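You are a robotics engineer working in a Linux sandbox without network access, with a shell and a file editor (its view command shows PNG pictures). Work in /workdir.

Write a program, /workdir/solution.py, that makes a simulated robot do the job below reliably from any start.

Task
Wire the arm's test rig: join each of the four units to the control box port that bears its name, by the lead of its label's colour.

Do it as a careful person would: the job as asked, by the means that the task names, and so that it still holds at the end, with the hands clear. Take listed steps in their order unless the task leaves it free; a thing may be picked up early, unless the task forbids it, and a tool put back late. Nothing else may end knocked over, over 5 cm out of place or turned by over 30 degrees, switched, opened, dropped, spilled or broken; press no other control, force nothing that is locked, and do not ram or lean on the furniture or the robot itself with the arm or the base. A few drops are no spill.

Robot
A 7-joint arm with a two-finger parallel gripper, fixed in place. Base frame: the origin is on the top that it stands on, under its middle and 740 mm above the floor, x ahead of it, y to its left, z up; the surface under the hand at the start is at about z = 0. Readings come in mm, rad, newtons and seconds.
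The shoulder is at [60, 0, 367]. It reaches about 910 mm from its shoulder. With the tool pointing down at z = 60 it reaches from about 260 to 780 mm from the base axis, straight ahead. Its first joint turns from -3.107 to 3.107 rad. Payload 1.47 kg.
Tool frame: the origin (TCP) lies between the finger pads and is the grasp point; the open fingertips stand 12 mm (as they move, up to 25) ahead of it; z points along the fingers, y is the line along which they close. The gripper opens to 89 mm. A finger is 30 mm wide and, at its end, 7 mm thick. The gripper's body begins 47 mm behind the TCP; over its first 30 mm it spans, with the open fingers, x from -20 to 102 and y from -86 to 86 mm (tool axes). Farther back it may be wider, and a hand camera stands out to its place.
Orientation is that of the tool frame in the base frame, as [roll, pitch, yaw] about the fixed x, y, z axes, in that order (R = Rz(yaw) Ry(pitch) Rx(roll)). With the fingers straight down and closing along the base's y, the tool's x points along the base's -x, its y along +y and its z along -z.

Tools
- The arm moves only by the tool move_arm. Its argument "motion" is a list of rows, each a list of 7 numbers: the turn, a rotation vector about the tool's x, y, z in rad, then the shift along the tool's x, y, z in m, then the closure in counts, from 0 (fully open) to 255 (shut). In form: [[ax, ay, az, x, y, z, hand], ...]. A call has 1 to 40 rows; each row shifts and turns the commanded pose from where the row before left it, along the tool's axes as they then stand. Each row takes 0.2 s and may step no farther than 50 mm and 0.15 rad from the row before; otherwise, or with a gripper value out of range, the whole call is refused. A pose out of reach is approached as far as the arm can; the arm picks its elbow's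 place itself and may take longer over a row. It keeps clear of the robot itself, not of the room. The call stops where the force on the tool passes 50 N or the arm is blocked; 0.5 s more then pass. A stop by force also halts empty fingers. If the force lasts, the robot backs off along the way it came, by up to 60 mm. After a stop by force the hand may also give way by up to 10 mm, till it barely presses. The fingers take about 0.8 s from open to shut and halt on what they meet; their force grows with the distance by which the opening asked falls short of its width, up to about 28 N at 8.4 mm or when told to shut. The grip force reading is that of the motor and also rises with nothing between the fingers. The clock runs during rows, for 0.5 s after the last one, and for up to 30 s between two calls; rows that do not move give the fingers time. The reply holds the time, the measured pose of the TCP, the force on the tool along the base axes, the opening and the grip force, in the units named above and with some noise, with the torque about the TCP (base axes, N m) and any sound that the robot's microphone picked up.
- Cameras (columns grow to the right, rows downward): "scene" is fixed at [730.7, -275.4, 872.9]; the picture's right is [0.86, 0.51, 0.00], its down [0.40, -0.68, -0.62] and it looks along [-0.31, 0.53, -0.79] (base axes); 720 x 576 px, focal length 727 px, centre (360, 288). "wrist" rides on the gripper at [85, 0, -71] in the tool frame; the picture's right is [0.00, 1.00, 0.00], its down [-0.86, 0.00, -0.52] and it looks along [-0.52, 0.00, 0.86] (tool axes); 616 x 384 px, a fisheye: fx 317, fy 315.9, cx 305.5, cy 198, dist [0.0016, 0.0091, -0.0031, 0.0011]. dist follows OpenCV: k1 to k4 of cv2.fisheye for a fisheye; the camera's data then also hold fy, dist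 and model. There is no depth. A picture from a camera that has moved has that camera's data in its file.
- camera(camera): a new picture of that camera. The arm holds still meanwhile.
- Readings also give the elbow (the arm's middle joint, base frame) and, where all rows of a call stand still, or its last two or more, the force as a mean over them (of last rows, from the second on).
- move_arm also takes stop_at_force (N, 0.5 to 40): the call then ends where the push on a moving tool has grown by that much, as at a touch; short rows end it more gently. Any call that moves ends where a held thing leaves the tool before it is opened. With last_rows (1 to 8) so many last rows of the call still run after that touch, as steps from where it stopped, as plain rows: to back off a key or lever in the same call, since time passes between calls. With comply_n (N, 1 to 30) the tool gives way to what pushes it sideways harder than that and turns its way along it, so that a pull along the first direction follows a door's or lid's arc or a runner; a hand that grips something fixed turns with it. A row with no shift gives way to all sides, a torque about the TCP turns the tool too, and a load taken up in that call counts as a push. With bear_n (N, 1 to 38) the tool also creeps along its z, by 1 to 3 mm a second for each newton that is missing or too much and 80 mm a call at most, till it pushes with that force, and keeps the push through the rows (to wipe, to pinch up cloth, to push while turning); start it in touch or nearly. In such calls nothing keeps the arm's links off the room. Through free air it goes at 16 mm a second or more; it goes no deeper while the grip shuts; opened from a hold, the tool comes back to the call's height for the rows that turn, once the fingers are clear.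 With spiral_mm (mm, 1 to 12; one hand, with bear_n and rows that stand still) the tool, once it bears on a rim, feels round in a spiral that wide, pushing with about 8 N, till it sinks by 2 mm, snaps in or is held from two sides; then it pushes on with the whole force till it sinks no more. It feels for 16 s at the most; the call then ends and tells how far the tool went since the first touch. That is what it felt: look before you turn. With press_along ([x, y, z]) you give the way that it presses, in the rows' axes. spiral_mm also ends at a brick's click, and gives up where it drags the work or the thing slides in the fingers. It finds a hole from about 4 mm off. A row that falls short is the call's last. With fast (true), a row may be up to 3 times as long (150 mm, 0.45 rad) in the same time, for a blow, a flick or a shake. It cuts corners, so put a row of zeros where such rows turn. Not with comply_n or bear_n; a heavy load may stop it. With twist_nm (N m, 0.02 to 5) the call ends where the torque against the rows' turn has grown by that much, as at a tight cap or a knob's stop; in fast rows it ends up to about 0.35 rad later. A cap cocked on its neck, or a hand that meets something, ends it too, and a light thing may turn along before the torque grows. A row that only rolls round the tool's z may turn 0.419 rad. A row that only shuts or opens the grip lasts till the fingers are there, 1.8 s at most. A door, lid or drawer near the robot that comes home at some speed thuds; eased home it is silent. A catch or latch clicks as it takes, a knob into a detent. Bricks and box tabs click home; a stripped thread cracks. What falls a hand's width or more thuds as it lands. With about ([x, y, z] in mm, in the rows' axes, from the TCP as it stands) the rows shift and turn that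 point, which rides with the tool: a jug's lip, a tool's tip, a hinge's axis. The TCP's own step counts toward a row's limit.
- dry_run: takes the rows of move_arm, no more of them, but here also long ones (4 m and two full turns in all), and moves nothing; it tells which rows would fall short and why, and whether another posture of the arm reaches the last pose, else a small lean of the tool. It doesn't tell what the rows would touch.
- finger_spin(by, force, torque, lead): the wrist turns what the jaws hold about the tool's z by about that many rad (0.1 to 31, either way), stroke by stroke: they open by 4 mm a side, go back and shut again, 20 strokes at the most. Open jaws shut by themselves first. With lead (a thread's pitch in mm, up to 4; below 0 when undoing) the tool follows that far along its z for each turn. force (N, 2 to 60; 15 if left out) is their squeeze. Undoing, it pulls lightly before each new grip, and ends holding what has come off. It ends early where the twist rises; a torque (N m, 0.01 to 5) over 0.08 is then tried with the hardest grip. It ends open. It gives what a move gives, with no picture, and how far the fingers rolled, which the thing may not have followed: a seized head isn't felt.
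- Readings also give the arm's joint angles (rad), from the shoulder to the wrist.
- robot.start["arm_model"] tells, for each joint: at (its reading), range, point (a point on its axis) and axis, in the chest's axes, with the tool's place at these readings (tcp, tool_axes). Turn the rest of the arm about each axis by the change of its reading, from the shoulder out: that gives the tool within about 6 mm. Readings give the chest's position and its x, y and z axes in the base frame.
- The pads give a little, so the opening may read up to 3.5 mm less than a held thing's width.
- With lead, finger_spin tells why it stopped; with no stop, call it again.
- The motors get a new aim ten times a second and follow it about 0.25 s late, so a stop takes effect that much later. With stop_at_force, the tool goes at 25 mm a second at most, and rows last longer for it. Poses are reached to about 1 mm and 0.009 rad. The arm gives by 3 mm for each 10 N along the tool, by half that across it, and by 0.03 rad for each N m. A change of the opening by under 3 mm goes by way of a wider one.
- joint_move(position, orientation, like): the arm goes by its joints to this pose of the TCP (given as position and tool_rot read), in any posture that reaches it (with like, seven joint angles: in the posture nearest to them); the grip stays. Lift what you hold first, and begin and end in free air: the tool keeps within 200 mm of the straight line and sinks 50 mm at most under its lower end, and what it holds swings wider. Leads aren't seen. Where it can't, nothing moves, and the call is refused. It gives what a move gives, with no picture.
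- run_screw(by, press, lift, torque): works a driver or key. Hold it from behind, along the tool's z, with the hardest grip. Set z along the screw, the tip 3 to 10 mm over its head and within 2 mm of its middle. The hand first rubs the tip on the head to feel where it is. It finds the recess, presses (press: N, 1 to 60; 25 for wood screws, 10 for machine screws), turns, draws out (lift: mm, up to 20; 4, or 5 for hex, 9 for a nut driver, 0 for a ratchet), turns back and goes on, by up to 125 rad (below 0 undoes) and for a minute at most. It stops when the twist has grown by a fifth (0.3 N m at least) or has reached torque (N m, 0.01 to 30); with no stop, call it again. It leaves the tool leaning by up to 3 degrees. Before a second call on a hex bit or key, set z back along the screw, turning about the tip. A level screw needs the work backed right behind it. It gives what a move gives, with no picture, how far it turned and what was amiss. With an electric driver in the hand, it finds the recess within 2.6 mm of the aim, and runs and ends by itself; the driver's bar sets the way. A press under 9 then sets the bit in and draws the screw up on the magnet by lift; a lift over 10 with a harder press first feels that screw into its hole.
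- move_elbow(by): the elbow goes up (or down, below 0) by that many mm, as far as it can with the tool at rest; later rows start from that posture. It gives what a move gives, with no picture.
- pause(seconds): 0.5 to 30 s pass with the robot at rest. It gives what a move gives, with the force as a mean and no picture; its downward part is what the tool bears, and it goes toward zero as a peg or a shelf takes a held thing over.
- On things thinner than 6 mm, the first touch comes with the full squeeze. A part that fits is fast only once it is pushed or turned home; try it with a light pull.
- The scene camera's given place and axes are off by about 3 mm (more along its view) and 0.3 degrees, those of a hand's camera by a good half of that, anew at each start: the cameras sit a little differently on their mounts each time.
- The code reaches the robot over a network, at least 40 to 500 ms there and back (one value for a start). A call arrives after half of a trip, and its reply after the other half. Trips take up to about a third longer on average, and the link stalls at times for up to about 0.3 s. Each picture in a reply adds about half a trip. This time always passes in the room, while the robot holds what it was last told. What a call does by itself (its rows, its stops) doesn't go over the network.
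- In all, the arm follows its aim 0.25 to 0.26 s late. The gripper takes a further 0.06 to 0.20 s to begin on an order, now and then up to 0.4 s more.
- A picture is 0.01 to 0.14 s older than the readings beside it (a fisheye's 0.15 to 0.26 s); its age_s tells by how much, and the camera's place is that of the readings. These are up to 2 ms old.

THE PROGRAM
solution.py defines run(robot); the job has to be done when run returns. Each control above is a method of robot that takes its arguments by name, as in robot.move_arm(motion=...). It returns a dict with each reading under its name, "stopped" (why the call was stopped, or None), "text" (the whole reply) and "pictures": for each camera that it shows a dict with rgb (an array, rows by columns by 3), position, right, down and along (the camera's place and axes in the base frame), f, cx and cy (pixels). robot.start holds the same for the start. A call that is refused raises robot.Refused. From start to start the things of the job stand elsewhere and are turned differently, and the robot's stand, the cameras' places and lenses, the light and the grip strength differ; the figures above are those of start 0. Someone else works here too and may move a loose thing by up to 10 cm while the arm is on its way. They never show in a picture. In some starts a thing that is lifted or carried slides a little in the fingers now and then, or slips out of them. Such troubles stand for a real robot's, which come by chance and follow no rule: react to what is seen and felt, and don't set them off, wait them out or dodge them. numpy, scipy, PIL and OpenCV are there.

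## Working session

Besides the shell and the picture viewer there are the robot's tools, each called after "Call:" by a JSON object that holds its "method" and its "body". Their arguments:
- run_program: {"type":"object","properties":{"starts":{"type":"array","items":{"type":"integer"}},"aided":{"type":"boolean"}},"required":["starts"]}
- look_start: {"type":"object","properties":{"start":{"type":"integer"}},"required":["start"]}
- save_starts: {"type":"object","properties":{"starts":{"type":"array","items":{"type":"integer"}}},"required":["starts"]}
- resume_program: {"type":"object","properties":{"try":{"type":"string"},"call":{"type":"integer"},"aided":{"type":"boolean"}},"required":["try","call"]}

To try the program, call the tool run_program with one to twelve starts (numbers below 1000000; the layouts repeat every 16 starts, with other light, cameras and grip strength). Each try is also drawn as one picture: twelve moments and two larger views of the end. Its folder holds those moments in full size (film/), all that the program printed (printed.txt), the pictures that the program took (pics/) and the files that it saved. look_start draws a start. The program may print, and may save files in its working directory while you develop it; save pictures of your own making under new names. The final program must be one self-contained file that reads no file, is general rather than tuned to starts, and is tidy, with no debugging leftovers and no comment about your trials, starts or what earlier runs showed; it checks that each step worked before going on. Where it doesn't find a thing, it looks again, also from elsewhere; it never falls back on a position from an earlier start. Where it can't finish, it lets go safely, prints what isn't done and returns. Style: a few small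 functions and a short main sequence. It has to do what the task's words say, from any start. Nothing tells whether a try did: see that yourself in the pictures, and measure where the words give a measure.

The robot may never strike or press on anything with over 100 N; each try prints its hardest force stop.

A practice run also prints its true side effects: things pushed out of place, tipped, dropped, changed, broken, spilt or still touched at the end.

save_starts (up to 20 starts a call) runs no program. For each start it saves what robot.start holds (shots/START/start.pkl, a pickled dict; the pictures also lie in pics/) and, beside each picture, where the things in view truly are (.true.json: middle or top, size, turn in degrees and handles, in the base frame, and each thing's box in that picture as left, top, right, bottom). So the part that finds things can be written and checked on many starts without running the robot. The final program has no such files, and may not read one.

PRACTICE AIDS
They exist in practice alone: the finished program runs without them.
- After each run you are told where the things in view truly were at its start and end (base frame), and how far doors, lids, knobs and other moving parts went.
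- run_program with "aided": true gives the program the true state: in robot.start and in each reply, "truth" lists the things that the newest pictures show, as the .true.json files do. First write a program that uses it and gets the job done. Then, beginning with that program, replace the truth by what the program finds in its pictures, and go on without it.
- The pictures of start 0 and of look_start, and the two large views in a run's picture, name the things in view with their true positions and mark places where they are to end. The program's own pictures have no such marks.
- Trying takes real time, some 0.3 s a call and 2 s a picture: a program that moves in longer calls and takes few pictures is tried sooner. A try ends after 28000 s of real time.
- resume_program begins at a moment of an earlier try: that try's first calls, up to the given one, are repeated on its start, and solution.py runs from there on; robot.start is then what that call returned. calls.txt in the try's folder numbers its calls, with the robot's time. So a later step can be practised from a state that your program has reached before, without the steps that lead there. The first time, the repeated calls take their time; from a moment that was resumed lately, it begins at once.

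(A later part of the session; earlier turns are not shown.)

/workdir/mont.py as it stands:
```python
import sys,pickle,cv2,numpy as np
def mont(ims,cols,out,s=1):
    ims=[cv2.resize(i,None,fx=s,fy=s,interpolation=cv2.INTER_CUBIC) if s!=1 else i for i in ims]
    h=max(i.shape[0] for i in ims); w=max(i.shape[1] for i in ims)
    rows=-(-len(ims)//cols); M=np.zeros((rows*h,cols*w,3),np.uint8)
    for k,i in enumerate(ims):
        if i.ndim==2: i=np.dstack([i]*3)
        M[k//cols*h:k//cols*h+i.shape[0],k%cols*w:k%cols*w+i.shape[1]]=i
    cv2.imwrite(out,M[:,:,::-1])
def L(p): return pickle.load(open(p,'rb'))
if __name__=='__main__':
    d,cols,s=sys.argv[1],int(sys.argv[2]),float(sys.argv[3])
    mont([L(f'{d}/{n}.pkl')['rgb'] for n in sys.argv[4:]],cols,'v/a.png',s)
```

```bash
cd /workdir && cat src/cc_plugs.py src/d_arm.py src/dd_bench.py
```

```text
# ---------------------------------------------------------------- finding plugs and cables

@dataclass(eq=False)
class Plug:
    colour: str
    pose: Pose              # at the body's middle; axes: toward the tip, left, up
    score: float = 0.0      # how well its outline fitted

    @property
    def heading(self):
        return heading_of(self.pose.axes[:, 0])


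def cone(*rings):
    """Points on rings, given as (place along a plug, radius)."""
    turn = np.linspace(0, 2 * np.pi, 12, endpoint=False)
    return np.array([(x, r * np.cos(t), r * np.sin(t)) for x, r in rings for t in turn])


PLUG_PARTS = (grid(*np.outer(BODY / 2, [-1, 1])).reshape(-1, 3),
              cone((-BODY[0] / 2, 3.7), (-BODY[0] / 2 - BOOT, 2.8)),
              cone((-BODY[0] / 2 - BOOT, 2.0), (-BODY[0] / 2 - BOOT - 6, 2.0)))


def match_outline(pic, colour, poses, reach=0.0):
    """How well a plug's outline in each pose fits the colour (up to 1), and at what shift in pixels."""
    place = np.mean([pose.position for pose in poses], axis=0)
    centre = pic.project(place)
    zoom = 3 * np.linalg.norm(place - pic.pose.position) / pic.focal[0]
    half, spare = 110, int(3 * reach)

    def patch(layer):
        warp = np.column_stack([zoom * np.eye(2), half + spare - zoom * centre])
        return cv2.warpAffine(layer, warp, (2 * (half + spare) + 1,) * 2)

    own = patch(pic.colour[colour])
    level = max(0.25, 0.5 * np.percentile(own, 99))
    evidence = np.clip((own - level) / (0.4 * level), -1, 1).astype(np.float32)
    hidden = (patch(cv2.dilate(pic.others(colour), np.ones((3, 3)))) > 0.3) & (evidence < 0)
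    evidence[hidden] = 0
    results = []
    for pose in poses:
        shape = np.zeros((2 * half + 1,) * 2, np.uint8)
        for part in PLUG_PARTS:
            corners = (pic.project(pose.apply(part)) - centre) * zoom + half
            cv2.fillConvexPoly(shape, cv2.convexHull(np.int32(np.round(corners * 16))), 1, shift=4)
        template = np.float32(shape) * 2 - cv2.dilate(shape, cv2.getStructuringElement(cv2.MORPH_ELLIPSE, (19, 19)))
        scores = cv2.matchTemplate(evidence, template, cv2.TM_CCORR)
        scores += cv2.matchTemplate(np.float32(hidden), np.abs(template), cv2.TM_CCORR) / 2
        _, score, _, spot = cv2.minMaxLoc(scores)
        results.append((score / np.abs(template).sum(), (np.array(spot) - spare) / zoom))
    return results


def fit_plug(pic, colour, place):
    """The plug of a colour that lies near a place on the table, or None."""
    def improve(plug, span, count, reach):
        place, headings = plug.pose.position, plug.heading + np.linspace(-span, span, count + 1)
        results = match_outline(pic, colour, [flat_pose(place, h) for h in headings], reach)
        best = np.argmax([score for score, _ in results])
        place = pic.at_height(pic.project(place) + results[best][1], BODY[2] / 2)
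        return Plug(colour, flat_pose(place, headings[best]), results[best][0])

    rough = improve(Plug(colour, flat_pose(place, 0)), np.pi, 36, 14)
    both = [Plug(colour, flat_pose(rough.pose.position, rough.heading + turn)) for turn in (0, np.pi)]
    both = [improve(improve(plug, 0.2, 16, 8), 0.04, 8, 2) for plug in both]
    plug = max(both, key=lambda plug: plug.score + 0.04 * len(trace_cable(pic, plug, 4)))
    log("      fit", colour, plug.pose.position[:2], round(np.degrees(plug.heading), 1), [(round(p.score, 2), len(trace_cable(pic, p, 4))) for p in both])  # DEV
    return plug if plug.score > 0.45 else None


def table_map(row):
    """Points 2 mm apart on the table before the rig, at a plug's height."""
    return row.apply(grid(np.arange(-460, 0, 2), np.arange(-460, 460, 2), [BODY[2] / 2])[:, :, 0])


def find_plugs(pic, row, colour, count=1, near=None):
    """So many loose plugs of a colour, as far as a picture shows them; with near, within 30 mm of it."""
    points = table_map(row)
    solid = ndimage.gaussian_filter(pic.sample(pic.colour[colour], points), 2.5)
    peaks = (solid == ndimage.maximum_filter(solid, 11)) & (solid > 0.25)
    if near is not None:
        peaks &= np.linalg.norm(points - near, axis=-1) < 30
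    plugs = []
    for place in points[peaks][np.argsort(-solid[peaks])][:6]:
        plug = len(plugs) < count and fit_plug(pic, colour, place)
        if plug and row.inverse().apply(plug.pose.position)[0] < -7 \
                and all(np.linalg.norm(plug.pose.position - p.pose.position) > 14 for p in plugs):
            plugs.append(plug)
    return plugs


def trace_cable(pic, plug, most=28):
    """Level poses every 8 mm along a plug's cable, each facing the plug."""
    place, heading = plug.pose.apply([-BODY[0] / 2 - BOOT, 0, -3]), plug.heading
    turns = np.linspace(-0.6, 0.6, 25)
    others, poses = pic.others(plug.colour), []
    while len(poses) < most:
        probes = [flat_pose(place, heading + t).apply(np.outer(np.arange(4, 45, 2), [-1, 0, 0])) for t in turns]
        own = pic.sample(pic.colour[plug.colour], probes)
        seen = own[:, :9].mean(1)
        if seen.max() < 0.12 and pic.sample(others, probes)[:, :9].max() > 0.3:
            seen = own[:, 9:].mean(1)       # it passes under another lead
        if seen.max() < 0.12:
            break
        heading += turns[np.argmax(seen - 0.1 * np.abs(turns))]
        place = flat_pose(place, heading).apply([-8, 0, 0])
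        poses.append(flat_pose(place, heading))
    return poses


def crowding(pics, colour, pose, top):
    """How much of other leads, or of its own loop, is where the fingers would come down round a pose."""
    local = grid(np.arange(-21, 16, 2), np.arange(-21, 22, 2), np.arange(2, top, 3)).reshape(-1, 3)
    points = pose.apply(local) - UP * pose.position[2]
    count = 0
    for name in COLOURS:
        taken = np.min([pic.sample(pic.colour[name], points) for pic in pics], axis=0) > 0.35
        count += np.sum(taken & ((name != colour) | (np.abs(local[:, 1]) > 12) & (len(pics) > 1)))
    return count


def held_pose(pic, colour, expected):
    """A held plug's pose in the tool's frame, allowing for a slide down the pads; None if it is far off."""
    pose = pic.tool.then(expected)
    (score, shift), = match_outline(pic, colour, [pose], 16)
    rise = shift[1] / (pic.project(pose.position + UP) - pic.project(pose.position))[1]
    log("      held", round(score, 2), shift, round(rise, 1), expected.position)  # DEV
    if score < 0.5 or abs(rise) > 5:
        return None
    return expected.then(flat_pose([0, 0, rise if abs(rise) > 1.2 else 0], 0))


def seating_gap(pic, socket):
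    """How far the plug in a socket stands out from being home; None if there is none."""
    gaps = np.arange(-3, TIP, 0.5)
    poses = [socket.pose.then(flat_pose([-BODY[0] / 2 - gap, 0, 0], 0)) for gap in gaps]
    scores = [score for score, _ in match_outline(pic, socket.colour, poses)]
    log("      seat", socket.colour, gaps[np.argmax(scores)], round(max(scores), 2))  # DEV
    return gaps[np.argmax(scores)] if max(scores) > 0.5 else None


# ---------------------------------------------------------------- the arm

MOUNT = Pose(np.array([85.0, 0.0, -71.0]),      # the hand's camera in the tool's frame
             np.array([[0.0, -0.8557, -0.5174], [1.0, 0.0, 0.0], [0.0, -0.5174, 0.8557]]))


def hand_axes(heading, lean):
    """Fingers down and leaning ahead, the camera behind them."""
    return Rotation.from_euler("yz", [np.pi - lean, heading]).as_matrix()


def between(start, path, step):
    """Poses along straight lines from start through the path, at most a step apart."""
    poses = [start]
    for goal in path:
        last = poses[-1]
        turn = Rotation.from_matrix(last.axes.T @ goal.axes).as_rotvec()
        shift = goal.position - last.position
        count = int(max(1, np.ceil(max(np.linalg.norm(shift), 320 * np.linalg.norm(turn)) / step)))
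        poses += [Pose(last.position + shift * k, last.axes @ Rotation.from_rotvec(turn * k).as_matrix())
                  for k in np.arange(1, count + 1) / count]
    return poses


class Arm:
    """The robot's controls in terms of poses in the base frame."""

    def __init__(self, robot):
        self.robot = robot
        self.closure = 0
        self.offset = np.zeros(3)       # from the tool's readings to the places that its camera gives
        self._read(robot.start)
        self.shoulder = np.array(robot.start["arm_model"]["point"][0], float)
        self.mount_error = Pose(np.zeros(3), np.eye(3))

    def _read(self, reply):
        self.reply = reply
        self.pose = Pose(self.offset + reply["position"], Rotation.from_euler("xyz", reply["tool_rot"]).as_matrix())
        self.width = reply["grip_width"]
        return reply

    def _rows(self, path, step):
        poses = between(self.pose, path, step)
        steps = [a.inverse().then(b) for a, b in zip(poses, poses[1:])]
        return [[*Rotation.from_matrix(s.axes).as_rotvec().tolist(), *(s.position / 1000).tolist(), self.closure]
                for s in steps]

    def move(self, *path, step=40.0, rest=0, **options):
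        """Go through the poses and stand still for some rows; tells whether the tool got there."""
        rows = self._rows(path, step) + [[0.0] * 6 + [self.closure]] * rest
        for first in range(0, len(rows), 40):
            if self._read(self.robot.move_arm(motion=rows[first:first + 40], **options))["stopped"]:
                log("   stopped", self.reply["stopped"][:110], self.pose.position, self.reply["force"])  # DEV
                return False
        if path and np.linalg.norm(path[-1].position - self.pose.position) >= 10: log("   SHORT", self.pose.position, path[-1].position, self.reply["joint angles"])  # DEV
        return not path or np.linalg.norm(path[-1].position - self.pose.position) < 10

    def settle(self, goal, within=0.6):
        """Nudge the tool on to a pose that friction has left it a little short of."""
        for _ in range(5):
            miss = goal.position - self.pose.position
            if np.linalg.norm(miss) < within:
                break
            self.move(goal.shifted(-0.3 * miss), rest=1)

    def reaches(self, *path):
        reply = self.robot.dry_run(motion=self._rows(path, 80.0)[:40])
        log("   dry", reply["text"][:230])  # DEV
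        return "would fall short" not in reply

    def unfold(self, goal):
        """Go to a pose in the plain elbow-up posture."""
        azimuth = heading_of(goal.position - self.shoulder)
        roll = wrap(azimuth - heading_of(goal.axes[:, 0]))
        self._read(self.robot.joint_move(
            position=goal.position.tolist(), orientation=Rotation.from_matrix(goal.axes).as_euler("xyz").tolist(),
            like=[azimuth, 0.0, 0.0, 2.3, 0.0, 0.8, roll]))

    def twist(self, pose):
        """How far the fingers' heading is turned left from straight outward; the last joint ends near 0."""
        return (heading_of(-pose.axes[:, 0]) - heading_of(pose.position - self.shoulder) + 1) % (2 * np.pi) - 1

    def grip(self, width):
        self.closure = int(np.clip(round(253.5 - 2.83 * width), 0, 255)) if width else 255
        self.move(rest=1)

    def look(self):
        """A picture from the hand's camera, placed by its calibration."""
        reply = self.robot.pause(seconds=0.5)
        pic = Picture(self.robot.camera(camera="wrist")["pictures"]["wrist"])
        pic.tool = pic.given.then(MOUNT.inverse())
        self.offset = pic.tool.position - reply["position"]
        self._read(reply)
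        log("      look", self.offset, reply["time"], reply["joint angles"], reply["elbow"])  # DEV
        pic.pose = pic.given.then(self.mount_error)
        return pic

    def viewing(self, target, heading, lean, distance):
        """The tool's pose that has a target in the middle of the camera's picture."""
        axes = hand_axes(heading, lean)
        return Pose(target - axes @ MOUNT.apply([0, 0, distance]), axes)


# ---------------------------------------------------------------- room for the hand

def box_points(low, high):
    return grid(*(np.linspace(a, b, int((b - a) / 14) + 2) for a, b in zip(low, high))).reshape(-1, 3)


# The nearly shut hand in the tool's frame: fingers, knuckles, body, block, camera, wrist.
HAND = np.vstack([box_points(*box) for box in (
    ((-15, -26, -25), (15, 26, 23)), ((-8, -58, -55), (8, 58, -37)), ((-25, -50, -90), (25, 50, -47)),
    ((-33, -50, -150), (33, 50, -90)), ((-57, -20, -125), (-30, 20, -84)), ((78, -13, -100), (110, 13, -67)),
    ((-42, -42, -290), (42, 42, -150)))])
STAND = (np.array([-140.0, -130.0, 70.0]), np.array([140.0, 215.0, 103.0]))


class Bench:
    """The rig with its sockets, and what the hand has to keep clear of."""

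    def __init__(self, row, sockets):
        self.row, self.sockets = row, sockets
        self.inward, self.heading = row.axes[:, 0], heading_of(row.axes[:, 0])
        lefts = [self.left_of(socket) for socket in sockets]
        end = max(lefts)
        tall = [((9, left - 25, 0), (62, left + 25, 160)) for left in lefts[:2] + lefts[-2:]]
        bounds = [((140, -2e3, 0), (2e3, 2e3, 2e3)), ((-2e3, end + 175, 0), (2e3, 2e3, 2e3)),
                  ((-2e3, -2e3, 0), (2e3, -end - 175, 2e3))]
        self.blocks = np.array([((0, -end - 31, 0), (85, end + 31, 89))] + tall + bounds)

    def left_of(self, thing):
        return self.row.inverse().apply(thing.pose.position)[1]

    def clearance(self, pose):
        points = pose.apply(HAND)
        local = self.row.inverse().apply(points)
        boxes = [(points, *STAND)] + [(local, low, high) for low, high in self.blocks]
        return min(np.linalg.norm(p - np.clip(p, low, high), axis=1).min() for p, low, high in boxes)

    def is_clear(self, start, *path, margin=4.0):
        margin = min(margin, self.clearance(start) - 1)
        return all(self.clearance(pose) > margin for pose in between(start, path, 15.0)[1:])

    def route(self, start, goal, height, margin=4.0):
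        """A clear way from start to goal: up, across and down, if need be higher or round by the front."""
        for rise, back in ((0, 0), (0, 40), (25, 40), (50, 40), (50, 90), (120, 40)):
            out = [pose.at_least(height + rise) for pose in (start, goal)]
            wide = [pose.shifted(-back * self.inward) for pose in out] if back else []
            path = [out[0], *wide, out[1], goal]
            if self.is_clear(start, *path, margin=margin):
                return path
        return None
```

```bash
cd /workdir && cat src/e_survey.py src/f_act.py; cat build.py lg.sh dv.py
```

```text
def overview(row, left=0.0, back=0.0):
    """The tool's pose for a view of the table before the rig."""
    return Pose(row.apply([-280 - back, left, 255]), hand_axes(heading_of(row.axes[:, 0]), 0.26))


def search_row(arm):
    """Find the rig's front in the scene camera's picture, else by looking round with the hand."""
    row = find_row(Picture(arm.robot.start["pictures"]["scene"]))
    bearing = heading_of(arm.pose.position)
    for turn in (0.0, 0.6, -0.6, 1.2, -1.2):
        for facing in (1.3, -1.3):
            if row is None:
                place = flat_pose([0, 0, 0], bearing + turn).apply([430, 0, 330])
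                try:
                    arm.unfold(Pose(place, hand_axes(bearing + turn + facing, 0.2)))
                except arm.robot.Refused:
                    continue
                row = find_row(arm.look()) or find_row(Picture(arm.robot.camera(camera="scene")["pictures"]["scene"]))
    if row is None:
        raise Failed("the rig was not found")
    return row


def survey(arm):
    """Measure the rig's front and its sockets, and calibrate the hand's camera on them."""
    row = search_row(arm)
    arm.unfold(overview(row))
    log("unfolded", arm.reply["joint angles"], arm.reply["time"], arm.reply["stopped"])  # DEV
    pics = []
    for distance in (200, 230, 185):
        arm.move(arm.viewing(row.apply([0, 0, LABEL_Z]), heading_of(row.axes[:, 0]), 0.38, distance + 170), rest=2)
        row = find_row(arm.look()) or row
        for left, turn, lean in ((200, 0, 0.44), (180, 0.45, 0.35), (0, 0, 0.5), (-180, -0.45, 0.35), (-200, 0, 0.44)):
            target = row.apply([0, left, SOCKET_Z + 8])
            arm.move(arm.viewing(target, heading_of(row.axes[:, 0]) + turn, lean, distance), rest=3)
            pics.append(arm.look())
        try:
            row, sockets, arm.mount_error = place_sockets(pics, row)
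            for pic in pics:
                pic.pose = pic.given.then(arm.mount_error)
            assign_colours(pics, sockets)
            return row, sockets
        except Failed as failure:
            reason = failure
    raise reason


# ---------------------------------------------------------------- handling the leads

def travel(arm, bench, goal, height=110.0, margin=4.0, **options):
    path = bench.route(arm.pose, goal, height, margin)
    if path is None or not arm.move(*path, rest=2, **options):
        raise Failed("the hand's way was blocked")


def grasp_pose(pose, lean, behind):
    """The tool's pose with its fingertips just on the table, a little behind a level pose."""
    position = pose.apply([-behind, 0, 0])
    position[2] = 24.5 * np.cos(lean) + 15 * np.sin(lean)
    return Pose(position, hand_axes(heading_of(pose.axes[:, 0]), lean))


def can_grasp(arm, bench, grasp):
    """Whether the hand has room and reach to come down to a pose."""
    path = -0.15 < arm.twist(grasp) < 3.6 and bench.clearance(grasp) > 4 and bench.route(arm.pose, grasp, 160)
    return bool(path) and arm.reaches(*path)


def plug_grasp(plug, lean):
    return grasp_pose(plug.pose, lean, 4 + 27 * np.sin(lean))


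def pinch(arm, grasp):
    """Come down to the table round a thing and shut the fingers; tells whether they got down."""
    arm.move(grasp.shifted(20 * UP), rest=1)
    arm.settle(grasp.shifted(20 * UP), 0.8)
    arm.move(grasp.shifted(-3 * UP), step=3.0, stop_at_force=3.5)
    log("   down", arm.pose.position - grasp.position, arm.reply["force"])  # DEV
    if arm.pose.position[2] > grasp.position[2] + 2.5:
        return False
    arm.grip(0)
    log("   shut", arm.width, arm.reply["gripper_force"], arm.reply["force"])  # DEV
    return True


def let_go(arm):
    arm.grip(OPENING)
    arm.move(arm.pose.shifted(45 * UP))


def pick_up(arm, bench, plug, lean):
    """Look closely at a plug and take it; gives its pose in the tool's frame, or None if it is not free."""
    pics = []
    for height in (125, 50):
        travel(arm, bench, plug_grasp(plug, lean).shifted(height * UP))
        pics.append(arm.look())
        found = find_plugs(pics[-1], bench.row, plug.colour, near=plug.pose.position)
        if not found or abs(wrap(found[0].heading - plug.heading)) > 0.5:
            raise Failed(f"the {plug.colour} plug is not where it was")
        plug.pose = found[0].pose
    grasp = plug_grasp(plug, lean)
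    log("   crowding", crowding(pics, plug.colour, plug.pose, 45), crowding(pics, plug.colour, plug.pose, 20))  # DEV
    if crowding(pics, plug.colour, plug.pose, 45) > 8 or not bench.is_clear(arm.pose, grasp, margin=2):
        return None
    if not pinch(arm, grasp) or abs(arm.width - BODY[1]) > 2:
        raise Failed(f"the {plug.colour} plug was not gripped")
    held = arm.pose.inverse().apply(plug.pose.position) * [1, 0, 1]
    return Pose(held, hand_axes(0, lean).T)


def room_map(pic, bench, colour):
    """A function that gives a place's distance from the other leads."""
    points = table_map(bench.row)
    distance = 2 * ndimage.distance_transform_edt(pic.sample(pic.others(colour), points) < 0.3)

    def room(place):
        index = (bench.row.inverse().apply(place)[:2] + 460) / 2
        return ndimage.map_coordinates(distance, index[:, None], order=0)[0]
    return room


def resting_merit(arm, bench, room, pose):
    """How good a level pose is for a plug to lie in: free of leads, in easy reach, facing the rig."""
    inward, left, _ = bench.row.inverse().apply(pose.position)
    radius = np.linalg.norm((pose.position - arm.shoulder)[:2])
    turn = abs(wrap(heading_of(pose.axes[:, 0]) - bench.heading - 0.2))
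    if not (-330 < inward < -70 and -280 < left < 195 and 235 < radius < 680):
        return -np.inf
    return min(room(pose.apply([-3, 0, 0])), 40) - 18 * max(0.0, turn - 0.4) - 0.3 * max(0.0, inward + 120)


def within_slack(bench, colour, place, used=0.0):
    return all(np.linalg.norm(place - s.pose.apply([-40, 0, 0])) < CABLE_SPAN - used
               for s in bench.sockets if s.filled and s.colour == colour)


def tow_plans(arm, bench, pics, plug):
    """Ways to draw a plug into the open by its cable, best first: (merit, hold, end of the pull)."""
    room = room_map(pics[-1], bench, plug.colour)
    cable = max((trace_cable(pic, plug) for pic in pics[::-1]), key=len)
    plans = []
    for i, hold in list(enumerate(cable))[2::2]:
        if crowding(pics, plug.colour, hold, 45) > 8:
            continue
        link = plug.pose.position - hold.position
        length = np.linalg.norm(link)
        for swing, distance in grid(np.arange(-1.6, 1.7, 0.2), np.arange(50, 200, 25)).reshape(-1, 2):
            end = flat_pose(hold.position, heading_of(link) - swing).apply([-distance, 0, 0])
            lag = 2 * np.arctan(np.tan(swing / 2) * np.exp(-distance / length))
            end = flat_pose(end, heading_of(link) - swing + lag)
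            merit = resting_merit(arm, bench, room, end.then(flat_pose([length, 0, 0], 0)))
            if merit > -np.inf and within_slack(bench, plug.colour, end.position, 8 * i) \
                    and bench.row.inverse().apply(end.position)[0] > -400:
                plans.append((merit - 0.05 * distance - 0.06 * abs(length - 65), hold, end))
    log("   plans", len(cable), len(plans))  # DEV
    return sorted(plans, key=lambda plan: -plan[0])


def tow(arm, bench, view, plug):
    """Draw a plug that is covered, hemmed in or out of reach into the open by its cable."""
    target = bench.row.inverse().apply(plug.pose.apply([-70, 0, 0]))
    target = bench.row.apply([min(target[0], -150), np.clip(target[1], -200, 170), 0])
    travel(arm, bench, arm.viewing(target, bench.heading, 0.0, 290))
    refused = []
    for merit, hold, end in tow_plans(arm, bench, [view, arm.look()], plug)[:600]:
        turn = flat_pose([0, 0, 0], 0 if 0.2 < arm.twist(grasp_pose(hold, 0.1, 0)) < 3.3 else np.pi)
        grasp, drop = (grasp_pose(pose.then(turn), 0.1, 0) for pose in (hold, end))
        path = [grasp.shifted(8 * UP), drop.shifted(8 * UP), drop.shifted(2 * UP)]
        if any(hold is h for h in refused) or not bench.is_clear(grasp, *path) \
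                or not max(0.2, arm.twist(grasp) - 2) < arm.twist(drop) < min(3.6, arm.twist(grasp) + 2):
            continue
        if not can_grasp(arm, bench, grasp) or not arm.reaches(grasp.at_least(160), *path):
            refused.append(hold)
            continue
        log("   tow", plug.colour, round(merit), hold.position, round(np.degrees(heading_of(hold.axes[:, 0]))), end.position, round(np.degrees(heading_of(end.axes[:, 0]))))  # DEV
        travel(arm, bench, grasp.shifted(50 * UP))
        if not pinch(arm, grasp) or not 0.5 < arm.width < 6:
            raise Failed(f"the {plug.colour} cable was not gripped")
        arm.move(*path, step=10.0, stop_at_force=7)
        let_go(arm)
        return
    raise Failed(f"no way was found to draw the {plug.colour} plug into the open")


def put_down(arm, bench, view, colour, lean):
    """Lay the held plug on a free part of the table."""
    room = room_map(view, bench, colour)
    spots = [flat_pose(place, bench.heading) for place in table_map(bench.row)[::6, ::6].reshape(-1, 3)
             if np.linalg.norm(place - arm.pose.position) < 200 and within_slack(bench, colour, place)]
    spot = max(spots, key=lambda s: resting_merit(arm, bench, room, s)
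               - 0.06 * np.linalg.norm(s.position - arm.pose.position))
    goal = plug_grasp(Plug(colour, spot), lean)
    travel(arm, bench, goal.shifted(22 * UP), 90, step=20.0)
    arm.move(goal.shifted(UP), step=4.0, stop_at_force=3.5)
    let_go(arm)


def tool_at(socket, held, gap, left=0.0, up=0.0):
    """The tool's pose that has the held plug's body a gap short of a socket."""
    return socket.pose.then(flat_pose([-BODY[0] / 2 - gap, left, up], 0)).then(held.inverse())


def push_home(arm, socket, held, left=0.0, up=0.0):
    """Push the held plug into a socket, harder once it has entered; tells whether it snapped in."""
    for force in (17, 27):
        arm.move(tool_at(socket, held, -force, left, up), step=2.0, stop_at_force=force)
        gap = (tool_at(socket, held, 0).position - arm.pose.position) @ socket.pose.axes[:, 0]
        log("   pushed", force, round(gap, 1), arm.reply.get("heard"), (arm.pose.position - tool_at(socket, held, 0).position) @ socket.pose.axes, arm.reply["force"], arm.width, arm.reply["time"])  # DEV
        if "snap" in arm.reply.get("heard", ""):
            return True
        if gap > 8:
            return False
    return gap < 2


def insert(arm, bench, socket, gripped):
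    """Carry the gripped plug to its socket and push it home; tells whether it went in."""
    travel(arm, bench, tool_at(socket, gripped, TIP + 8), 92, margin=0.0, step=20.0)
    for left, up in ((0, 0.5), (0, 2.2), (0, -1.5), (1.8, 0.5), (-1.8, 0.5)):
        held = held_pose(arm.look(), socket.colour, gripped) if arm.width > 10 else None
        if held is None:
            return False
        arm.move(tool_at(socket, held, TIP + 4, left, up), rest=1)
        arm.settle(tool_at(socket, held, TIP + 4, left, up))
        log("   aim", (arm.pose.position - tool_at(socket, held, 0).position) @ bench.row.axes)  # DEV
        if push_home(arm, socket, held, left, up):
            return True
        arm.move(tool_at(socket, held, TIP + 8), step=10.0, rest=2)
    return False


def release_at(arm, bench, socket):
    """Let go of a plug in its socket, draw back and see whether it sits home."""
    arm.grip(OPENING - 2)
    arm.move(arm.pose.shifted(30 * UP - 4 * bench.inward), arm.pose.shifted(50 * UP - 30 * bench.inward), rest=2)
    gap = seating_gap(arm.look(), socket)
    socket.filled = gap is not None and gap < SEATED
    arm.grip(OPENING)


def plug_in(arm, bench, view, plug, socket):
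    """Bring a plug into a socket; tells whether the plug lay free to be taken."""
    lean = next((lean for lean in LEANS if can_grasp(arm, bench, plug_grasp(plug, lean))), None)
    held = lean and pick_up(arm, bench, plug, lean)
    if not held:
        return False
    try:
        if not insert(arm, bench, socket, held):
            raise Failed(f"the {plug.colour} plug did not go in")
    except Failed:
        if arm.width > 10:
            put_down(arm, bench, view, plug.colour, lean)
        raise
    release_at(arm, bench, socket)
    if not socket.filled:
        raise Failed(f"the {plug.colour} plug did not stay home")
    return True


def reseat(arm, bench, socket, gap):
    """Take hold of a plug that stands out of its socket and push it home."""
    lying = Plug(socket.colour, flat_pose(UP * BODY[2] / 2, 0))
    held = plug_grasp(lying, LEANS[0]).inverse().then(lying.pose)
    travel(arm, bench, tool_at(socket, held, gap).shifted(25 * UP), margin=0.0)
    arm.settle(tool_at(socket, held, gap).shifted(25 * UP))
    if arm.move(tool_at(socket, held, gap), step=3.0, stop_at_force=4):
        arm.grip(0)
        if abs(arm.width - BODY[1]) < 2:
            push_home(arm, socket, held)
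    release_at(arm, bench, socket)


# ---------------------------------------------------------------- the job

def inspect(arm, bench, lean):
    """Look at all sockets, two at a time, note which are filled and push home what stands out."""
    for pair in zip(bench.sockets[::2], bench.sockets[1::2]):
        middle = (pair[0].pose.position + pair[1].pose.position) / 2 - BODY[0] / 2 * bench.inward
        travel(arm, bench, arm.viewing(middle, bench.heading, lean, 200))
        pic = arm.look()
        for socket in pair:
            gap = seating_gap(pic, socket)
            socket.filled = gap is not None and gap < SEATED
            if gap is not None and not socket.filled:
                reseat(arm, bench, socket, gap)


def pair_up(bench, view, colour):
    """The loose plugs of a lead with their sockets, left with left, the one that leads the way first."""
    sockets = sorted((s for s in bench.sockets if s.colour == colour and not s.filled), key=bench.left_of)
    plugs = sorted(find_plugs(view, bench.row, colour, len(sockets)), key=bench.left_of)
    if len(plugs) < len(sockets):
        return [(plug, min(sockets, key=lambda s: abs(bench.left_of(s) - bench.left_of(plug)))) for plug in plugs]
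    leftward = sum(map(bench.left_of, sockets)) > sum(map(bench.left_of, plugs))
    return list(zip(plugs, sockets))[::-1 if leftward else 1]


def rise(arm, bench, viewpoint=(0, 0)):
    """Go up to a view of the table, and undo any drift of the arm's posture."""
    goal = overview(bench.row, *viewpoint)
    arm.move(*bench.route(arm.pose, goal, 110) or [arm.pose.at_least(goal.position[2])])
    if arm.pose.position[2] < 150:
        raise Failed("the hand could not be raised")
    arm.unfold(goal)


def next_job(bench, view):
    """The next plug and its socket: lead by lead, wide loops first, and last what keeps failing."""
    def rank(colour):
        sockets = [socket for socket in bench.sockets if socket.colour == colour]
        return sum(socket.tries for socket in sockets) // 7, -np.ptp([bench.left_of(s) for s in sockets]) // 20

    for colour in sorted(COLOURS, key=rank):
        jobs = pair_up(bench, view, colour)
        if jobs:
            return min(jobs, key=lambda job: job[1].tries // 3)
    return None


def next_step(arm, bench, viewpoint):
    """Look over the table and plug in the next plug, or draw it into the open if it is not free."""
    rise(arm, bench, viewpoint)
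    view = arm.look()
    job = next_job(bench, view)
    if job is None:
        inspect(arm, bench, 0.3)
        raise Failed("no loose plug was found")
    plug, socket = job
    log("step", arm.reply["time"], plug.colour, plug.pose.position[:2], round(np.degrees(plug.heading)), round(bench.left_of(socket)), socket.tries)  # DEV
    socket.tries += 1
    if socket.tries % 5 == 0 or not plug_in(arm, bench, view, plug, socket):
        tow(arm, bench, view, plug)


def wire(arm, bench):
    """Plug in until an inspection finds every socket filled; after a setback, look from elsewhere."""
    setbacks = 0
    for _ in range(50):
        try:
            if not all(socket.filled for socket in bench.sockets):
                next_step(arm, bench, VIEWPOINTS[setbacks % len(VIEWPOINTS)])
                continue
            inspect(arm, bench, 0.4)
            if all(socket.filled for socket in bench.sockets):
                return
        except (Failed, arm.robot.Refused) as failure:
            print(f"Setback: {failure}.")
            let_go(arm)
            setbacks += 1
            if setbacks > 14:
                return


def run(robot):
    arm = Arm(robot)
    try:
        bench = Bench(*survey(arm))
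        arm.grip(OPENING)
        wire(arm, bench)
        missing = sorted({socket.colour for socket in bench.sockets if not socket.filled})
        print(f"Not done: these leads are not fully plugged in: {', '.join(missing)}." if missing
              else "All four leads are plugged in.")
        rise(arm, bench)
        log("END", arm.reply["time"])  # DEV
    except (Failed, robot.Refused) as failure:
        print(f"Stopped with the job unfinished: {failure}.")
import sys,glob
parts=[open(f).read() for f in sorted(glob.glob('src/*.py'))]
s=''.join(parts)
if sys.argv[1]=='final':
    s=''.join(l for l in s.splitlines(True) if '# DEV' not in l).rstrip()+'\n'
else:
    s+='\nimport pickle\nnp.set_printoptions(suppress=True,linewidth=200,precision=2,legacy="1.25")\ndef log(*a): print(*a,flush=True)\n'
    open('sol.py','w').write(s)
    if sys.argv[1]!='dev': s+=open(sys.argv[1]).read()
open('solution.py','w').write(s)
#!/bin/bash
grep -v "      fit\|      look\|   stopped stopped in row [0-9]*: the force on the tool changed\|dry every\|   down\|crowding 0 0\|   aim\|^holes\|^tints\|^unfolded" runs/$1/printed.txt | cut -c1-${2:-190}
import glob,json,cv2,numpy as np,os
from mont import mont
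def pics(run,cam='wrist'):
    out={}
    for f in sorted(glob.glob(f'runs/{run}/pics/*_{cam}.png')):
        d=json.load(open(f[:-4]+'.json')); d['rgb']=cv2.imread(f)[:,:,::-1].copy(); out[int(os.path.basename(f).split('_')[0])]=d
    return out
def show(run,idx,cols=3,s=1,gain=None,out='v/a.png'):
    P=pics(run); ims=[]
    for i in idx:
        im=P[i]['rgb']; im=np.clip(im*(gain or 150/np.percentile(im,80)),0,255).astype(np.uint8); cv2.putText(im,str(i),(5,20),0,.7,(255,255,255),2); ims.append(im)
    mont(ims,cols,out,s)
if __name__=='__main__':
    import sys
    show(sys.argv[1],list(map(int,sys.argv[4:])),int(sys.argv[2]),float(sys.argv[3]))
```

```bash
cd /workdir && ls runs | tail -20; ls runs/014_start9; ./lg.sh 014_start9 220 | head -150
```

```text
009_start12
010_start0
010_start12
011_start0
012_start1
012_start2
012_start3
012_start4
013_start1
013_start2
013_start3
013_start5
013_start6
013_start7
014_start10
014_start11
014_start2
014_start7
014_start8
014_start9
calls.txt
film
film.png
pics
printed.txt
solution.py
fit [-0.98  1.54  0.64 -0.01  0.46  0.47] rms 0.2 [ 335.8 -451.7    0. ] -0.02 [[-0.0, -255.1], [0.0, -165.0], [0.0, -65.9], [0.0, -21.9], [0.0, 22.1], [-0.0, 66.1], [-0.0, 165.0], [0.0, 255.1]] [123, 16, 16, 123, 123, 3
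step 71.0 red [ 281.83 -349.24] 1 255 0
   shut 16.1 28.2 [0.3, -0.9, 0.4]
      held 0.7 [-0.83 -0.83] -0.4 [-4.88  0.   21.01]
   pushed 17 1.2 snap [-1.24  0.13  0.56] [-0.6, -0.5, 0.1] 16.1 111.2
      seat red 1.5 0.83
step 125.1 red [ 281.31 -431.32] -42 22 0
   shut 15.9 28.1 [0.6, 0.3, 1.2]
      held 0.74 [0.82 0.  ] 0.0 [-4.74  0.   21.86]
   pushed 17 0.5 snap [-0.53  0.1  -0.12] [-0.1, 0.2, -3.0] 15.9 159.1
      seat red 1.0 0.83
step 172.4 green [ 260.2  -572.33] 3 -255 0
   shut 16.0 27.6 [-0.5, 1.6, 2.9]
      held 0.78 [ 0.82 -0.82] -0.4 [-5.69 -0.   21.43]
   SHORT [ 291.93 -703.87   64.95] [ 327.66 -706.74   64.74] [-1.351, 1.51, 0.129, 0.377, 0.136, 1.196, 1.744]
   pushed 17 18.7 None [-18.74   2.86   0.7 ] [0.4, -0.4, 0.3] 16.0 211.1
      held 0.77 [ 0.82 -0.82] -0.4 [-5.69 -0.   21.43]
   SHORT [ 292.02 -703.85   66.72] [ 327.66 -706.74   66.44] [-1.353, 1.532, 0.171, 0.33, 0.086, 1.218, 1.765]
   pushed 17 18.6 None [-18.65   2.87   2.48] [-0.4, 1.1, 0.0] 16.0 225.5
      held 0.79 [ 0.82 -0.82] -0.4 [-5.69 -0.   21.43]
   SHORT [ 291.46 -703.32   63.06] [ 327.66 -706.74   62.74] [-1.374, 1.506, 0.23, 0.396, 0.031, 1.187, 1.761]
   pushed 17 19.2 None [-19.2    3.41  -1.19] [0.1, 0.4, 0.7] 16.0 238.7
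      held 0.77 [ 0.82 -0.82] -0.4 [-5.69 -0.   21.43]
   SHORT [ 296.68 -702.16   65.66] [ 327.66 -704.94   64.74] [-1.358, 1.503, 0.209, 0.393, 0.038, 1.189, 1.78]
   pushed 17 14.0 None [-13.98   4.56   1.42] [-3.9, -1.4, 0.1] 16.0 252.7
      held 0.78 [ 0.82 -1.64] -0.8 [-5.69 -0.   21.43]
   SHORT [ 296.62 -702.36   65.08] [ 327.66 -708.54   64.74] [-1.36, 1.515, 0.23, 0.372, 0.021, 1.196, 1.784]
   pushed 17 14.0 None [-14.04   4.37   0.84] [-2.4, -0.5, -0.8] 16.0 265.6
Setback: the green plug did not go in.
step 285.5 green [ 169.28 -673.49] -26 -255 1
   shut 16.0 27.9 [0.7, 0.3, 1.0]
      held 0.77 [ 0.82 -0.82] -0.4 [-5.32 -0.   21.34]
   SHORT [ 291.86 -704.61   64.51] [ 328.04 -706.74   64.76] [-1.347, 1.511, 0.117, 0.374, 0.147, 1.194, 1.747]
   pushed 17 19.2 None [-19.18   2.11   0.25] [-0.4, -0.1, 0.6] 16.0 325.3
      held 0.77 [ 0.82 -0.82] -0.4 [-5.32 -0.   21.34]
   SHORT [ 291.15 -705.07   67.95] [ 328.04 -706.74   66.46] [-1.353, 1.496, 0.129, 0.396, 0.136, 1.19, 1.749]
   pushed 17 19.9 None [-19.89   1.65   3.69] [0.7, -0.6, -0.7] 16.0 340.9
      held 0.77 [ 0.82 -0.82] -0.4 [-5.32 -0.   21.34]
   SHORT [ 298.14 -702.43   63.45] [ 328.04 -706.74   62.76] [-1.337, 1.518, 0.148, 0.365, 0.089, 1.196, 1.784]
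   pushed 17 12.9 None [-12.91   4.29  -0.8 ] [-15.0, 1.1, 1.2] 16.0 357.2
      held 0.78 [ 0.82 -1.65] -0.8 [-5.32 -0.   21.34]
   SHORT [ 297.48 -703.41   65.46] [ 328.04 -704.94   64.76] [-1.367, 1.492, 0.241, 0.415, 0.009, 1.175, 1.789]
   pushed 17 13.6 None [-13.56   3.31   1.2 ] [-6.0, 0.9, 0.1] 16.0 372.9
      held 0.79 [ 0.82 -0.82] -0.4 [-5.32 -0.   21.34]
   SHORT [ 291.9  -704.9    64.98] [ 328.04 -708.54   64.76] [-1.379, 1.504, 0.271, 0.396, -0.019, 1.182, 1.782]
   pushed 17 19.1 None [-19.14   1.82   0.73] [0.4, 0.0, 0.3] 16.0 386.5
Setback: the green plug did not go in.
step 404.8 green [ 168.86 -672.37] -23 -255 2
   shut 15.8 27.7 [-0.3, 0.4, 0.9]
   SHORT [ 287.87 -704.71   77.98] [ 289.91 -706.72   64.58] [-1.367, 1.501, 0.192, 0.358, 0.066, 1.23, 1.766]
Setback: the hand's way was blocked.
step 448.4 green [ 241.75 -494.95] 9 -22 0
   shut 16.2 28.4 [0.3, 0.2, 0.2]
      held 0.73 [ 0.   -0.82] -0.4 [-6.15  0.   21.87]
   pushed 17 1.3 snap [-1.3  -0.42  0.17] [-2.2, -0.1, -0.2] 16.2 484.8
      seat green 1.5 0.82
step 498.2 green [ 174.58 -669.46] -43 -255 3
   shut 16.0 28.0 [-0.3, -0.3, 0.2]
      held 0.75 [1.64 0.  ] 0.0 [-5.03  0.   22.1 ]
   SHORT [ 296.68 -701.76   66.54] [ 328.12 -706.74   65.57] [-1.361, 1.513, 0.234, 0.37, 0.019, 1.201, 1.782]
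   pushed 17 14.4 None [-14.44   4.97   1.47] [-0.5, -0.6, -0.6] 16.0 540.8
      held 0.76 [1.64 0.82] 0.4 [-5.03  0.   22.1 ]
   SHORT [ 293.47 -702.41   66.79] [ 328.12 -706.74   67.27] [-1.363, 1.51, 0.215, 0.374, 0.038, 1.204, 1.775]
   pushed 17 17.6 None [-17.65   4.31   1.73] [0.0, 0.4, 0.2] 16.0 555.2
      held 0.77 [1.64 0.82] 0.4 [-5.03  0.   22.1 ]
   SHORT [ 298.26 -703.12   65.16] [ 328.12 -706.74   63.57] [-1.368, 1.51, 0.284, 0.387, -0.044, 1.183, 1.803]
   pushed 17 12.9 None [-12.86   3.61   0.09] [-8.0, 0.7, 0.9] 16.0 571.9
      held 0.76 [1.64 0.  ] 0.0 [-5.03  0.   22.1 ]
   SHORT [ 297.57 -702.91   65.38] [ 328.12 -704.94   65.57] [-1.363, 1.534, 0.267, 0.34, -0.012, 1.208, 1.789]
   pushed 17 13.6 None [-13.56   3.82   0.31] [-3.0, 1.0, 0.1] 16.0 586.8
      held 0.76 [1.64 0.  ] 0.0 [-5.03  0.   22.1 ]
   SHORT [ 292.48 -704.46   65.65] [ 328.12 -708.54   65.57] [-1.379, 1.489, 0.25, 0.424, 0.01, 1.173, 1.773]
   pushed 17 18.6 None [-18.64   2.26   0.58] [-0.3, -0.1, 0.7] 16.0 600.3
Setback: the green plug did not go in.
step 619.4 green [ 164.74 -690.86] -67 -255 4
   plans 28 235
   tow green 23 [ 127.94 -585.86    4.5 ] -58 [  77.97 -584.17    4.5 ] -49
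   shut 2.8 28.0 [0.2, -0.2, 0.4]
step 651.5 green [ 107.51 -635.76] -74 -255 5
   crowding 130 130
   plans 28 408
   tow green 19 [  97.5  -573.32    4.5 ] -82 [  64.27 -535.95    4.5 ] -64
   shut 2.9 27.8 [0.2, -0.2, 0.4]
step 700.4 blue [ 237.03 -295.22] -35 66 0
   shut 16.0 27.1 [-0.1, -0.8, 0.1]
      held 0.67 [ 0.82 -0.82] -0.4 [-5.63 -0.   22.06]
   pushed 17 0.5 snap [-0.53 -0.22 -0.34] [-0.3, 0.1, -3.7] 16.0 736.2
      seat blue 1.0 0.85
step 749.3 blue [ 292.22 -225.77] 23 165 0
   shut 15.8 27.8 [0.2, 0.0, 1.2]
      held 0.69 [-0.82 -0.82] -0.4 [-5.15  0.   21.54]
   pushed 17 1.2 snap [-1.17  0.17  0.37] [-1.6, -0.5, 0.3] 15.8 782.1
      seat blue 1.5 0.85
step 795.9 yellow [ 188.39 -530.82] 1 -66 0
   shut 15.9 27.3 [-0.7, 0.1, 0.5]
      held 0.84 [ 0.   -0.82] -0.4 [-5.57  0.   21.36]
   pushed 17 0.7 snap [-0.66  0.14  0.56] [-1.4, -0.1, -0.9] 15.9 839.0
      seat yellow 1.0 0.84
step 852.3 yellow [ 191.75 -622.28] 0 -165 0
   shut 16.1 28.5 [0.4, 0.5, 0.2]
      held 0.82 [0.82 0.  ] 0.0 [-5.32 -0.   21.59]
   pushed 17 1.4 snap [-1.39  0.01  0.12] [-1.3, 0.7, -0.4] 16.1 884.0
      seat yellow 1.5 0.83
step 897.9 green [ 177.52 -611.76] -48 -255 6
   crowding 498 271
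   plans 28 245
   tow green 16 [ 117.39 -516.58    4.5 ] -52 [  50.46 -411.01    4.5 ] -58
   shut 3.1 28.0 [0.4, 0.9, 0.4]
step 944.2 green [ 107.38 -483.17] -77 -255 7
   shut 15.9 28.0 [-0.2, -0.1, 0.3]
      held 0.77 [0.81 0.  ] 0.0 [-6.73  0.   22.17]
   SHORT [ 291.3  -703.62   66.11] [ 326.46 -706.74   65.19] [-1.36, 1.541, 0.215, 0.321, 0.042, 1.22, 1.772]
   pushed 17 18.2 None [-18.16   3.1    1.42] [-0.9, -0.3, 0.1] 15.9 986.9
      held 0.76 [ 0.81 -0.81] -0.4 [-6.73  0.   22.17]
   SHORT [ 290.75 -704.41   67.08] [ 326.46 -706.74   66.89] [-1.388, 1.459, 0.25, 0.475, 0.005, 1.15, 1.777]
   pushed 17 18.7 None [-18.71   2.31   2.39] [0.7, -1.0, -0.7] 15.9 1002.6
      held 0.75 [ 0.81 -0.81] -0.4 [-6.73  0.   22.17]
   SHORT [ 290.26 -703.73   63.7 ] [ 326.46 -706.74   63.19] [-1.377, 1.494, 0.234, 0.417, 0.023, 1.176, 1.765]
   pushed 17 19.2 None [-19.2    2.99  -0.99] [0.3, 0.4, -0.2] 15.9 1017.3
      held 0.77 [0.81 0.  ] 0.0 [-6.73  0.   22.17]
   SHORT [ 296.32 -703.23   65.97] [ 326.46 -704.94   65.19] [-1.353, 1.527, 0.237, 0.346, -0.007, 1.206, 1.801]
   pushed 17 13.1 None [-13.14   3.49   1.28] [-15.6, 0.8, 0.6] 15.9 1033.7
      held 0.76 [ 0.81 -0.81] -0.4 [-6.73  0.   22.17]
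   SHORT [ 296.27 -703.8    65.89] [ 326.46 -708.54   65.19] [-1.372, 1.503, 0.269, 0.398, -0.021, 1.182, 1.785]
   pushed 17 13.2 None [-13.19   2.92   1.2 ] [-4.8, 0.0, 0.3] 15.9 1048.5
Setback: the green plug did not go in.
step 1068.8 green [ 176.88 -662.59] -51 -255 8
   shut 15.8 27.9 [-0.4, -0.1, -0.2]
      held 0.76 [0.83 0.  ] 0.0 [-4.56  0.   21.35]
   SHORT [ 297.92 -702.64   64.83] [ 328.77 -706.74   64.96] [-1.339, 1.541, 0.152, 0.319, 0.099, 1.216, 1.772]
   pushed 17 13.9 None [-13.85   4.09   0.37] [-8.5, 0.6, 0.9] 15.8 1109.2
      held 0.78 [0.83 0.  ] 0.0 [-4.56  0.   21.35]
   SHORT [ 297.79 -702.97   67.37] [ 328.77 -706.74   66.66] [-1.36, 1.477, 0.206, 0.436, 0.04, 1.166, 1.782]
   pushed 17 14.0 None [-13.97   3.75   2.9 ] [-5.3, -0.4, 0.4] 15.8 1124.4
      held 0.8 [0.83 0.  ] 0.0 [-4.56  0.   21.35]
   SHORT [ 297.82 -702.15   63.49] [ 328.77 -706.74   62.96] [-1.351, 1.511, 0.183, 0.38, 0.072, 1.189, 1.772]
   pushed 17 13.9 None [-13.95   4.58  -0.97] [-2.7, 0.4, 0.4] 15.8 1139.5
      held 0.76 [0.83 0.  ] 0.0 [-4.56  0.   21.35]
   SHORT [ 296.56 -701.17   64.86] [ 328.77 -704.94   64.96] [-1.358, 1.499, 0.202, 0.398, 0.049, 1.19, 1.777]
   pushed 17 15.2 None [-15.21   5.55   0.4 ] [0.7, 0.1, -0.9] 15.8 1153.8
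      held 0.77 [0.83 0.  ] 0.0 [-4.56  0.   21.35]
   SHORT [ 298.01 -703.13   65.55] [ 328.77 -708.54   64.96] [-1.375, 1.461, 0.25, 0.475, 0.002, 1.143, 1.787]
   pushed 17 13.8 None [-13.76   3.6    1.09] [-2.3, -0.6, -0.3] 15.8 1167.4
Setback: the green plug did not go in.
step 1185.9 green [ 178.09 -659.59] -37 -255 9
   plans 13 211
   tow green 37 [ 131.03 -616.46    4.5 ] -46 [  98.34 -654.29    4.5 ] -1
   shut 3.4 27.6 [0.1, 0.6, -0.2]
step 1219.8 green [ 119.73 -611.66] -39 -255 10
   shut 16.2 27.4 [0.3, -0.3, 0.6]
```

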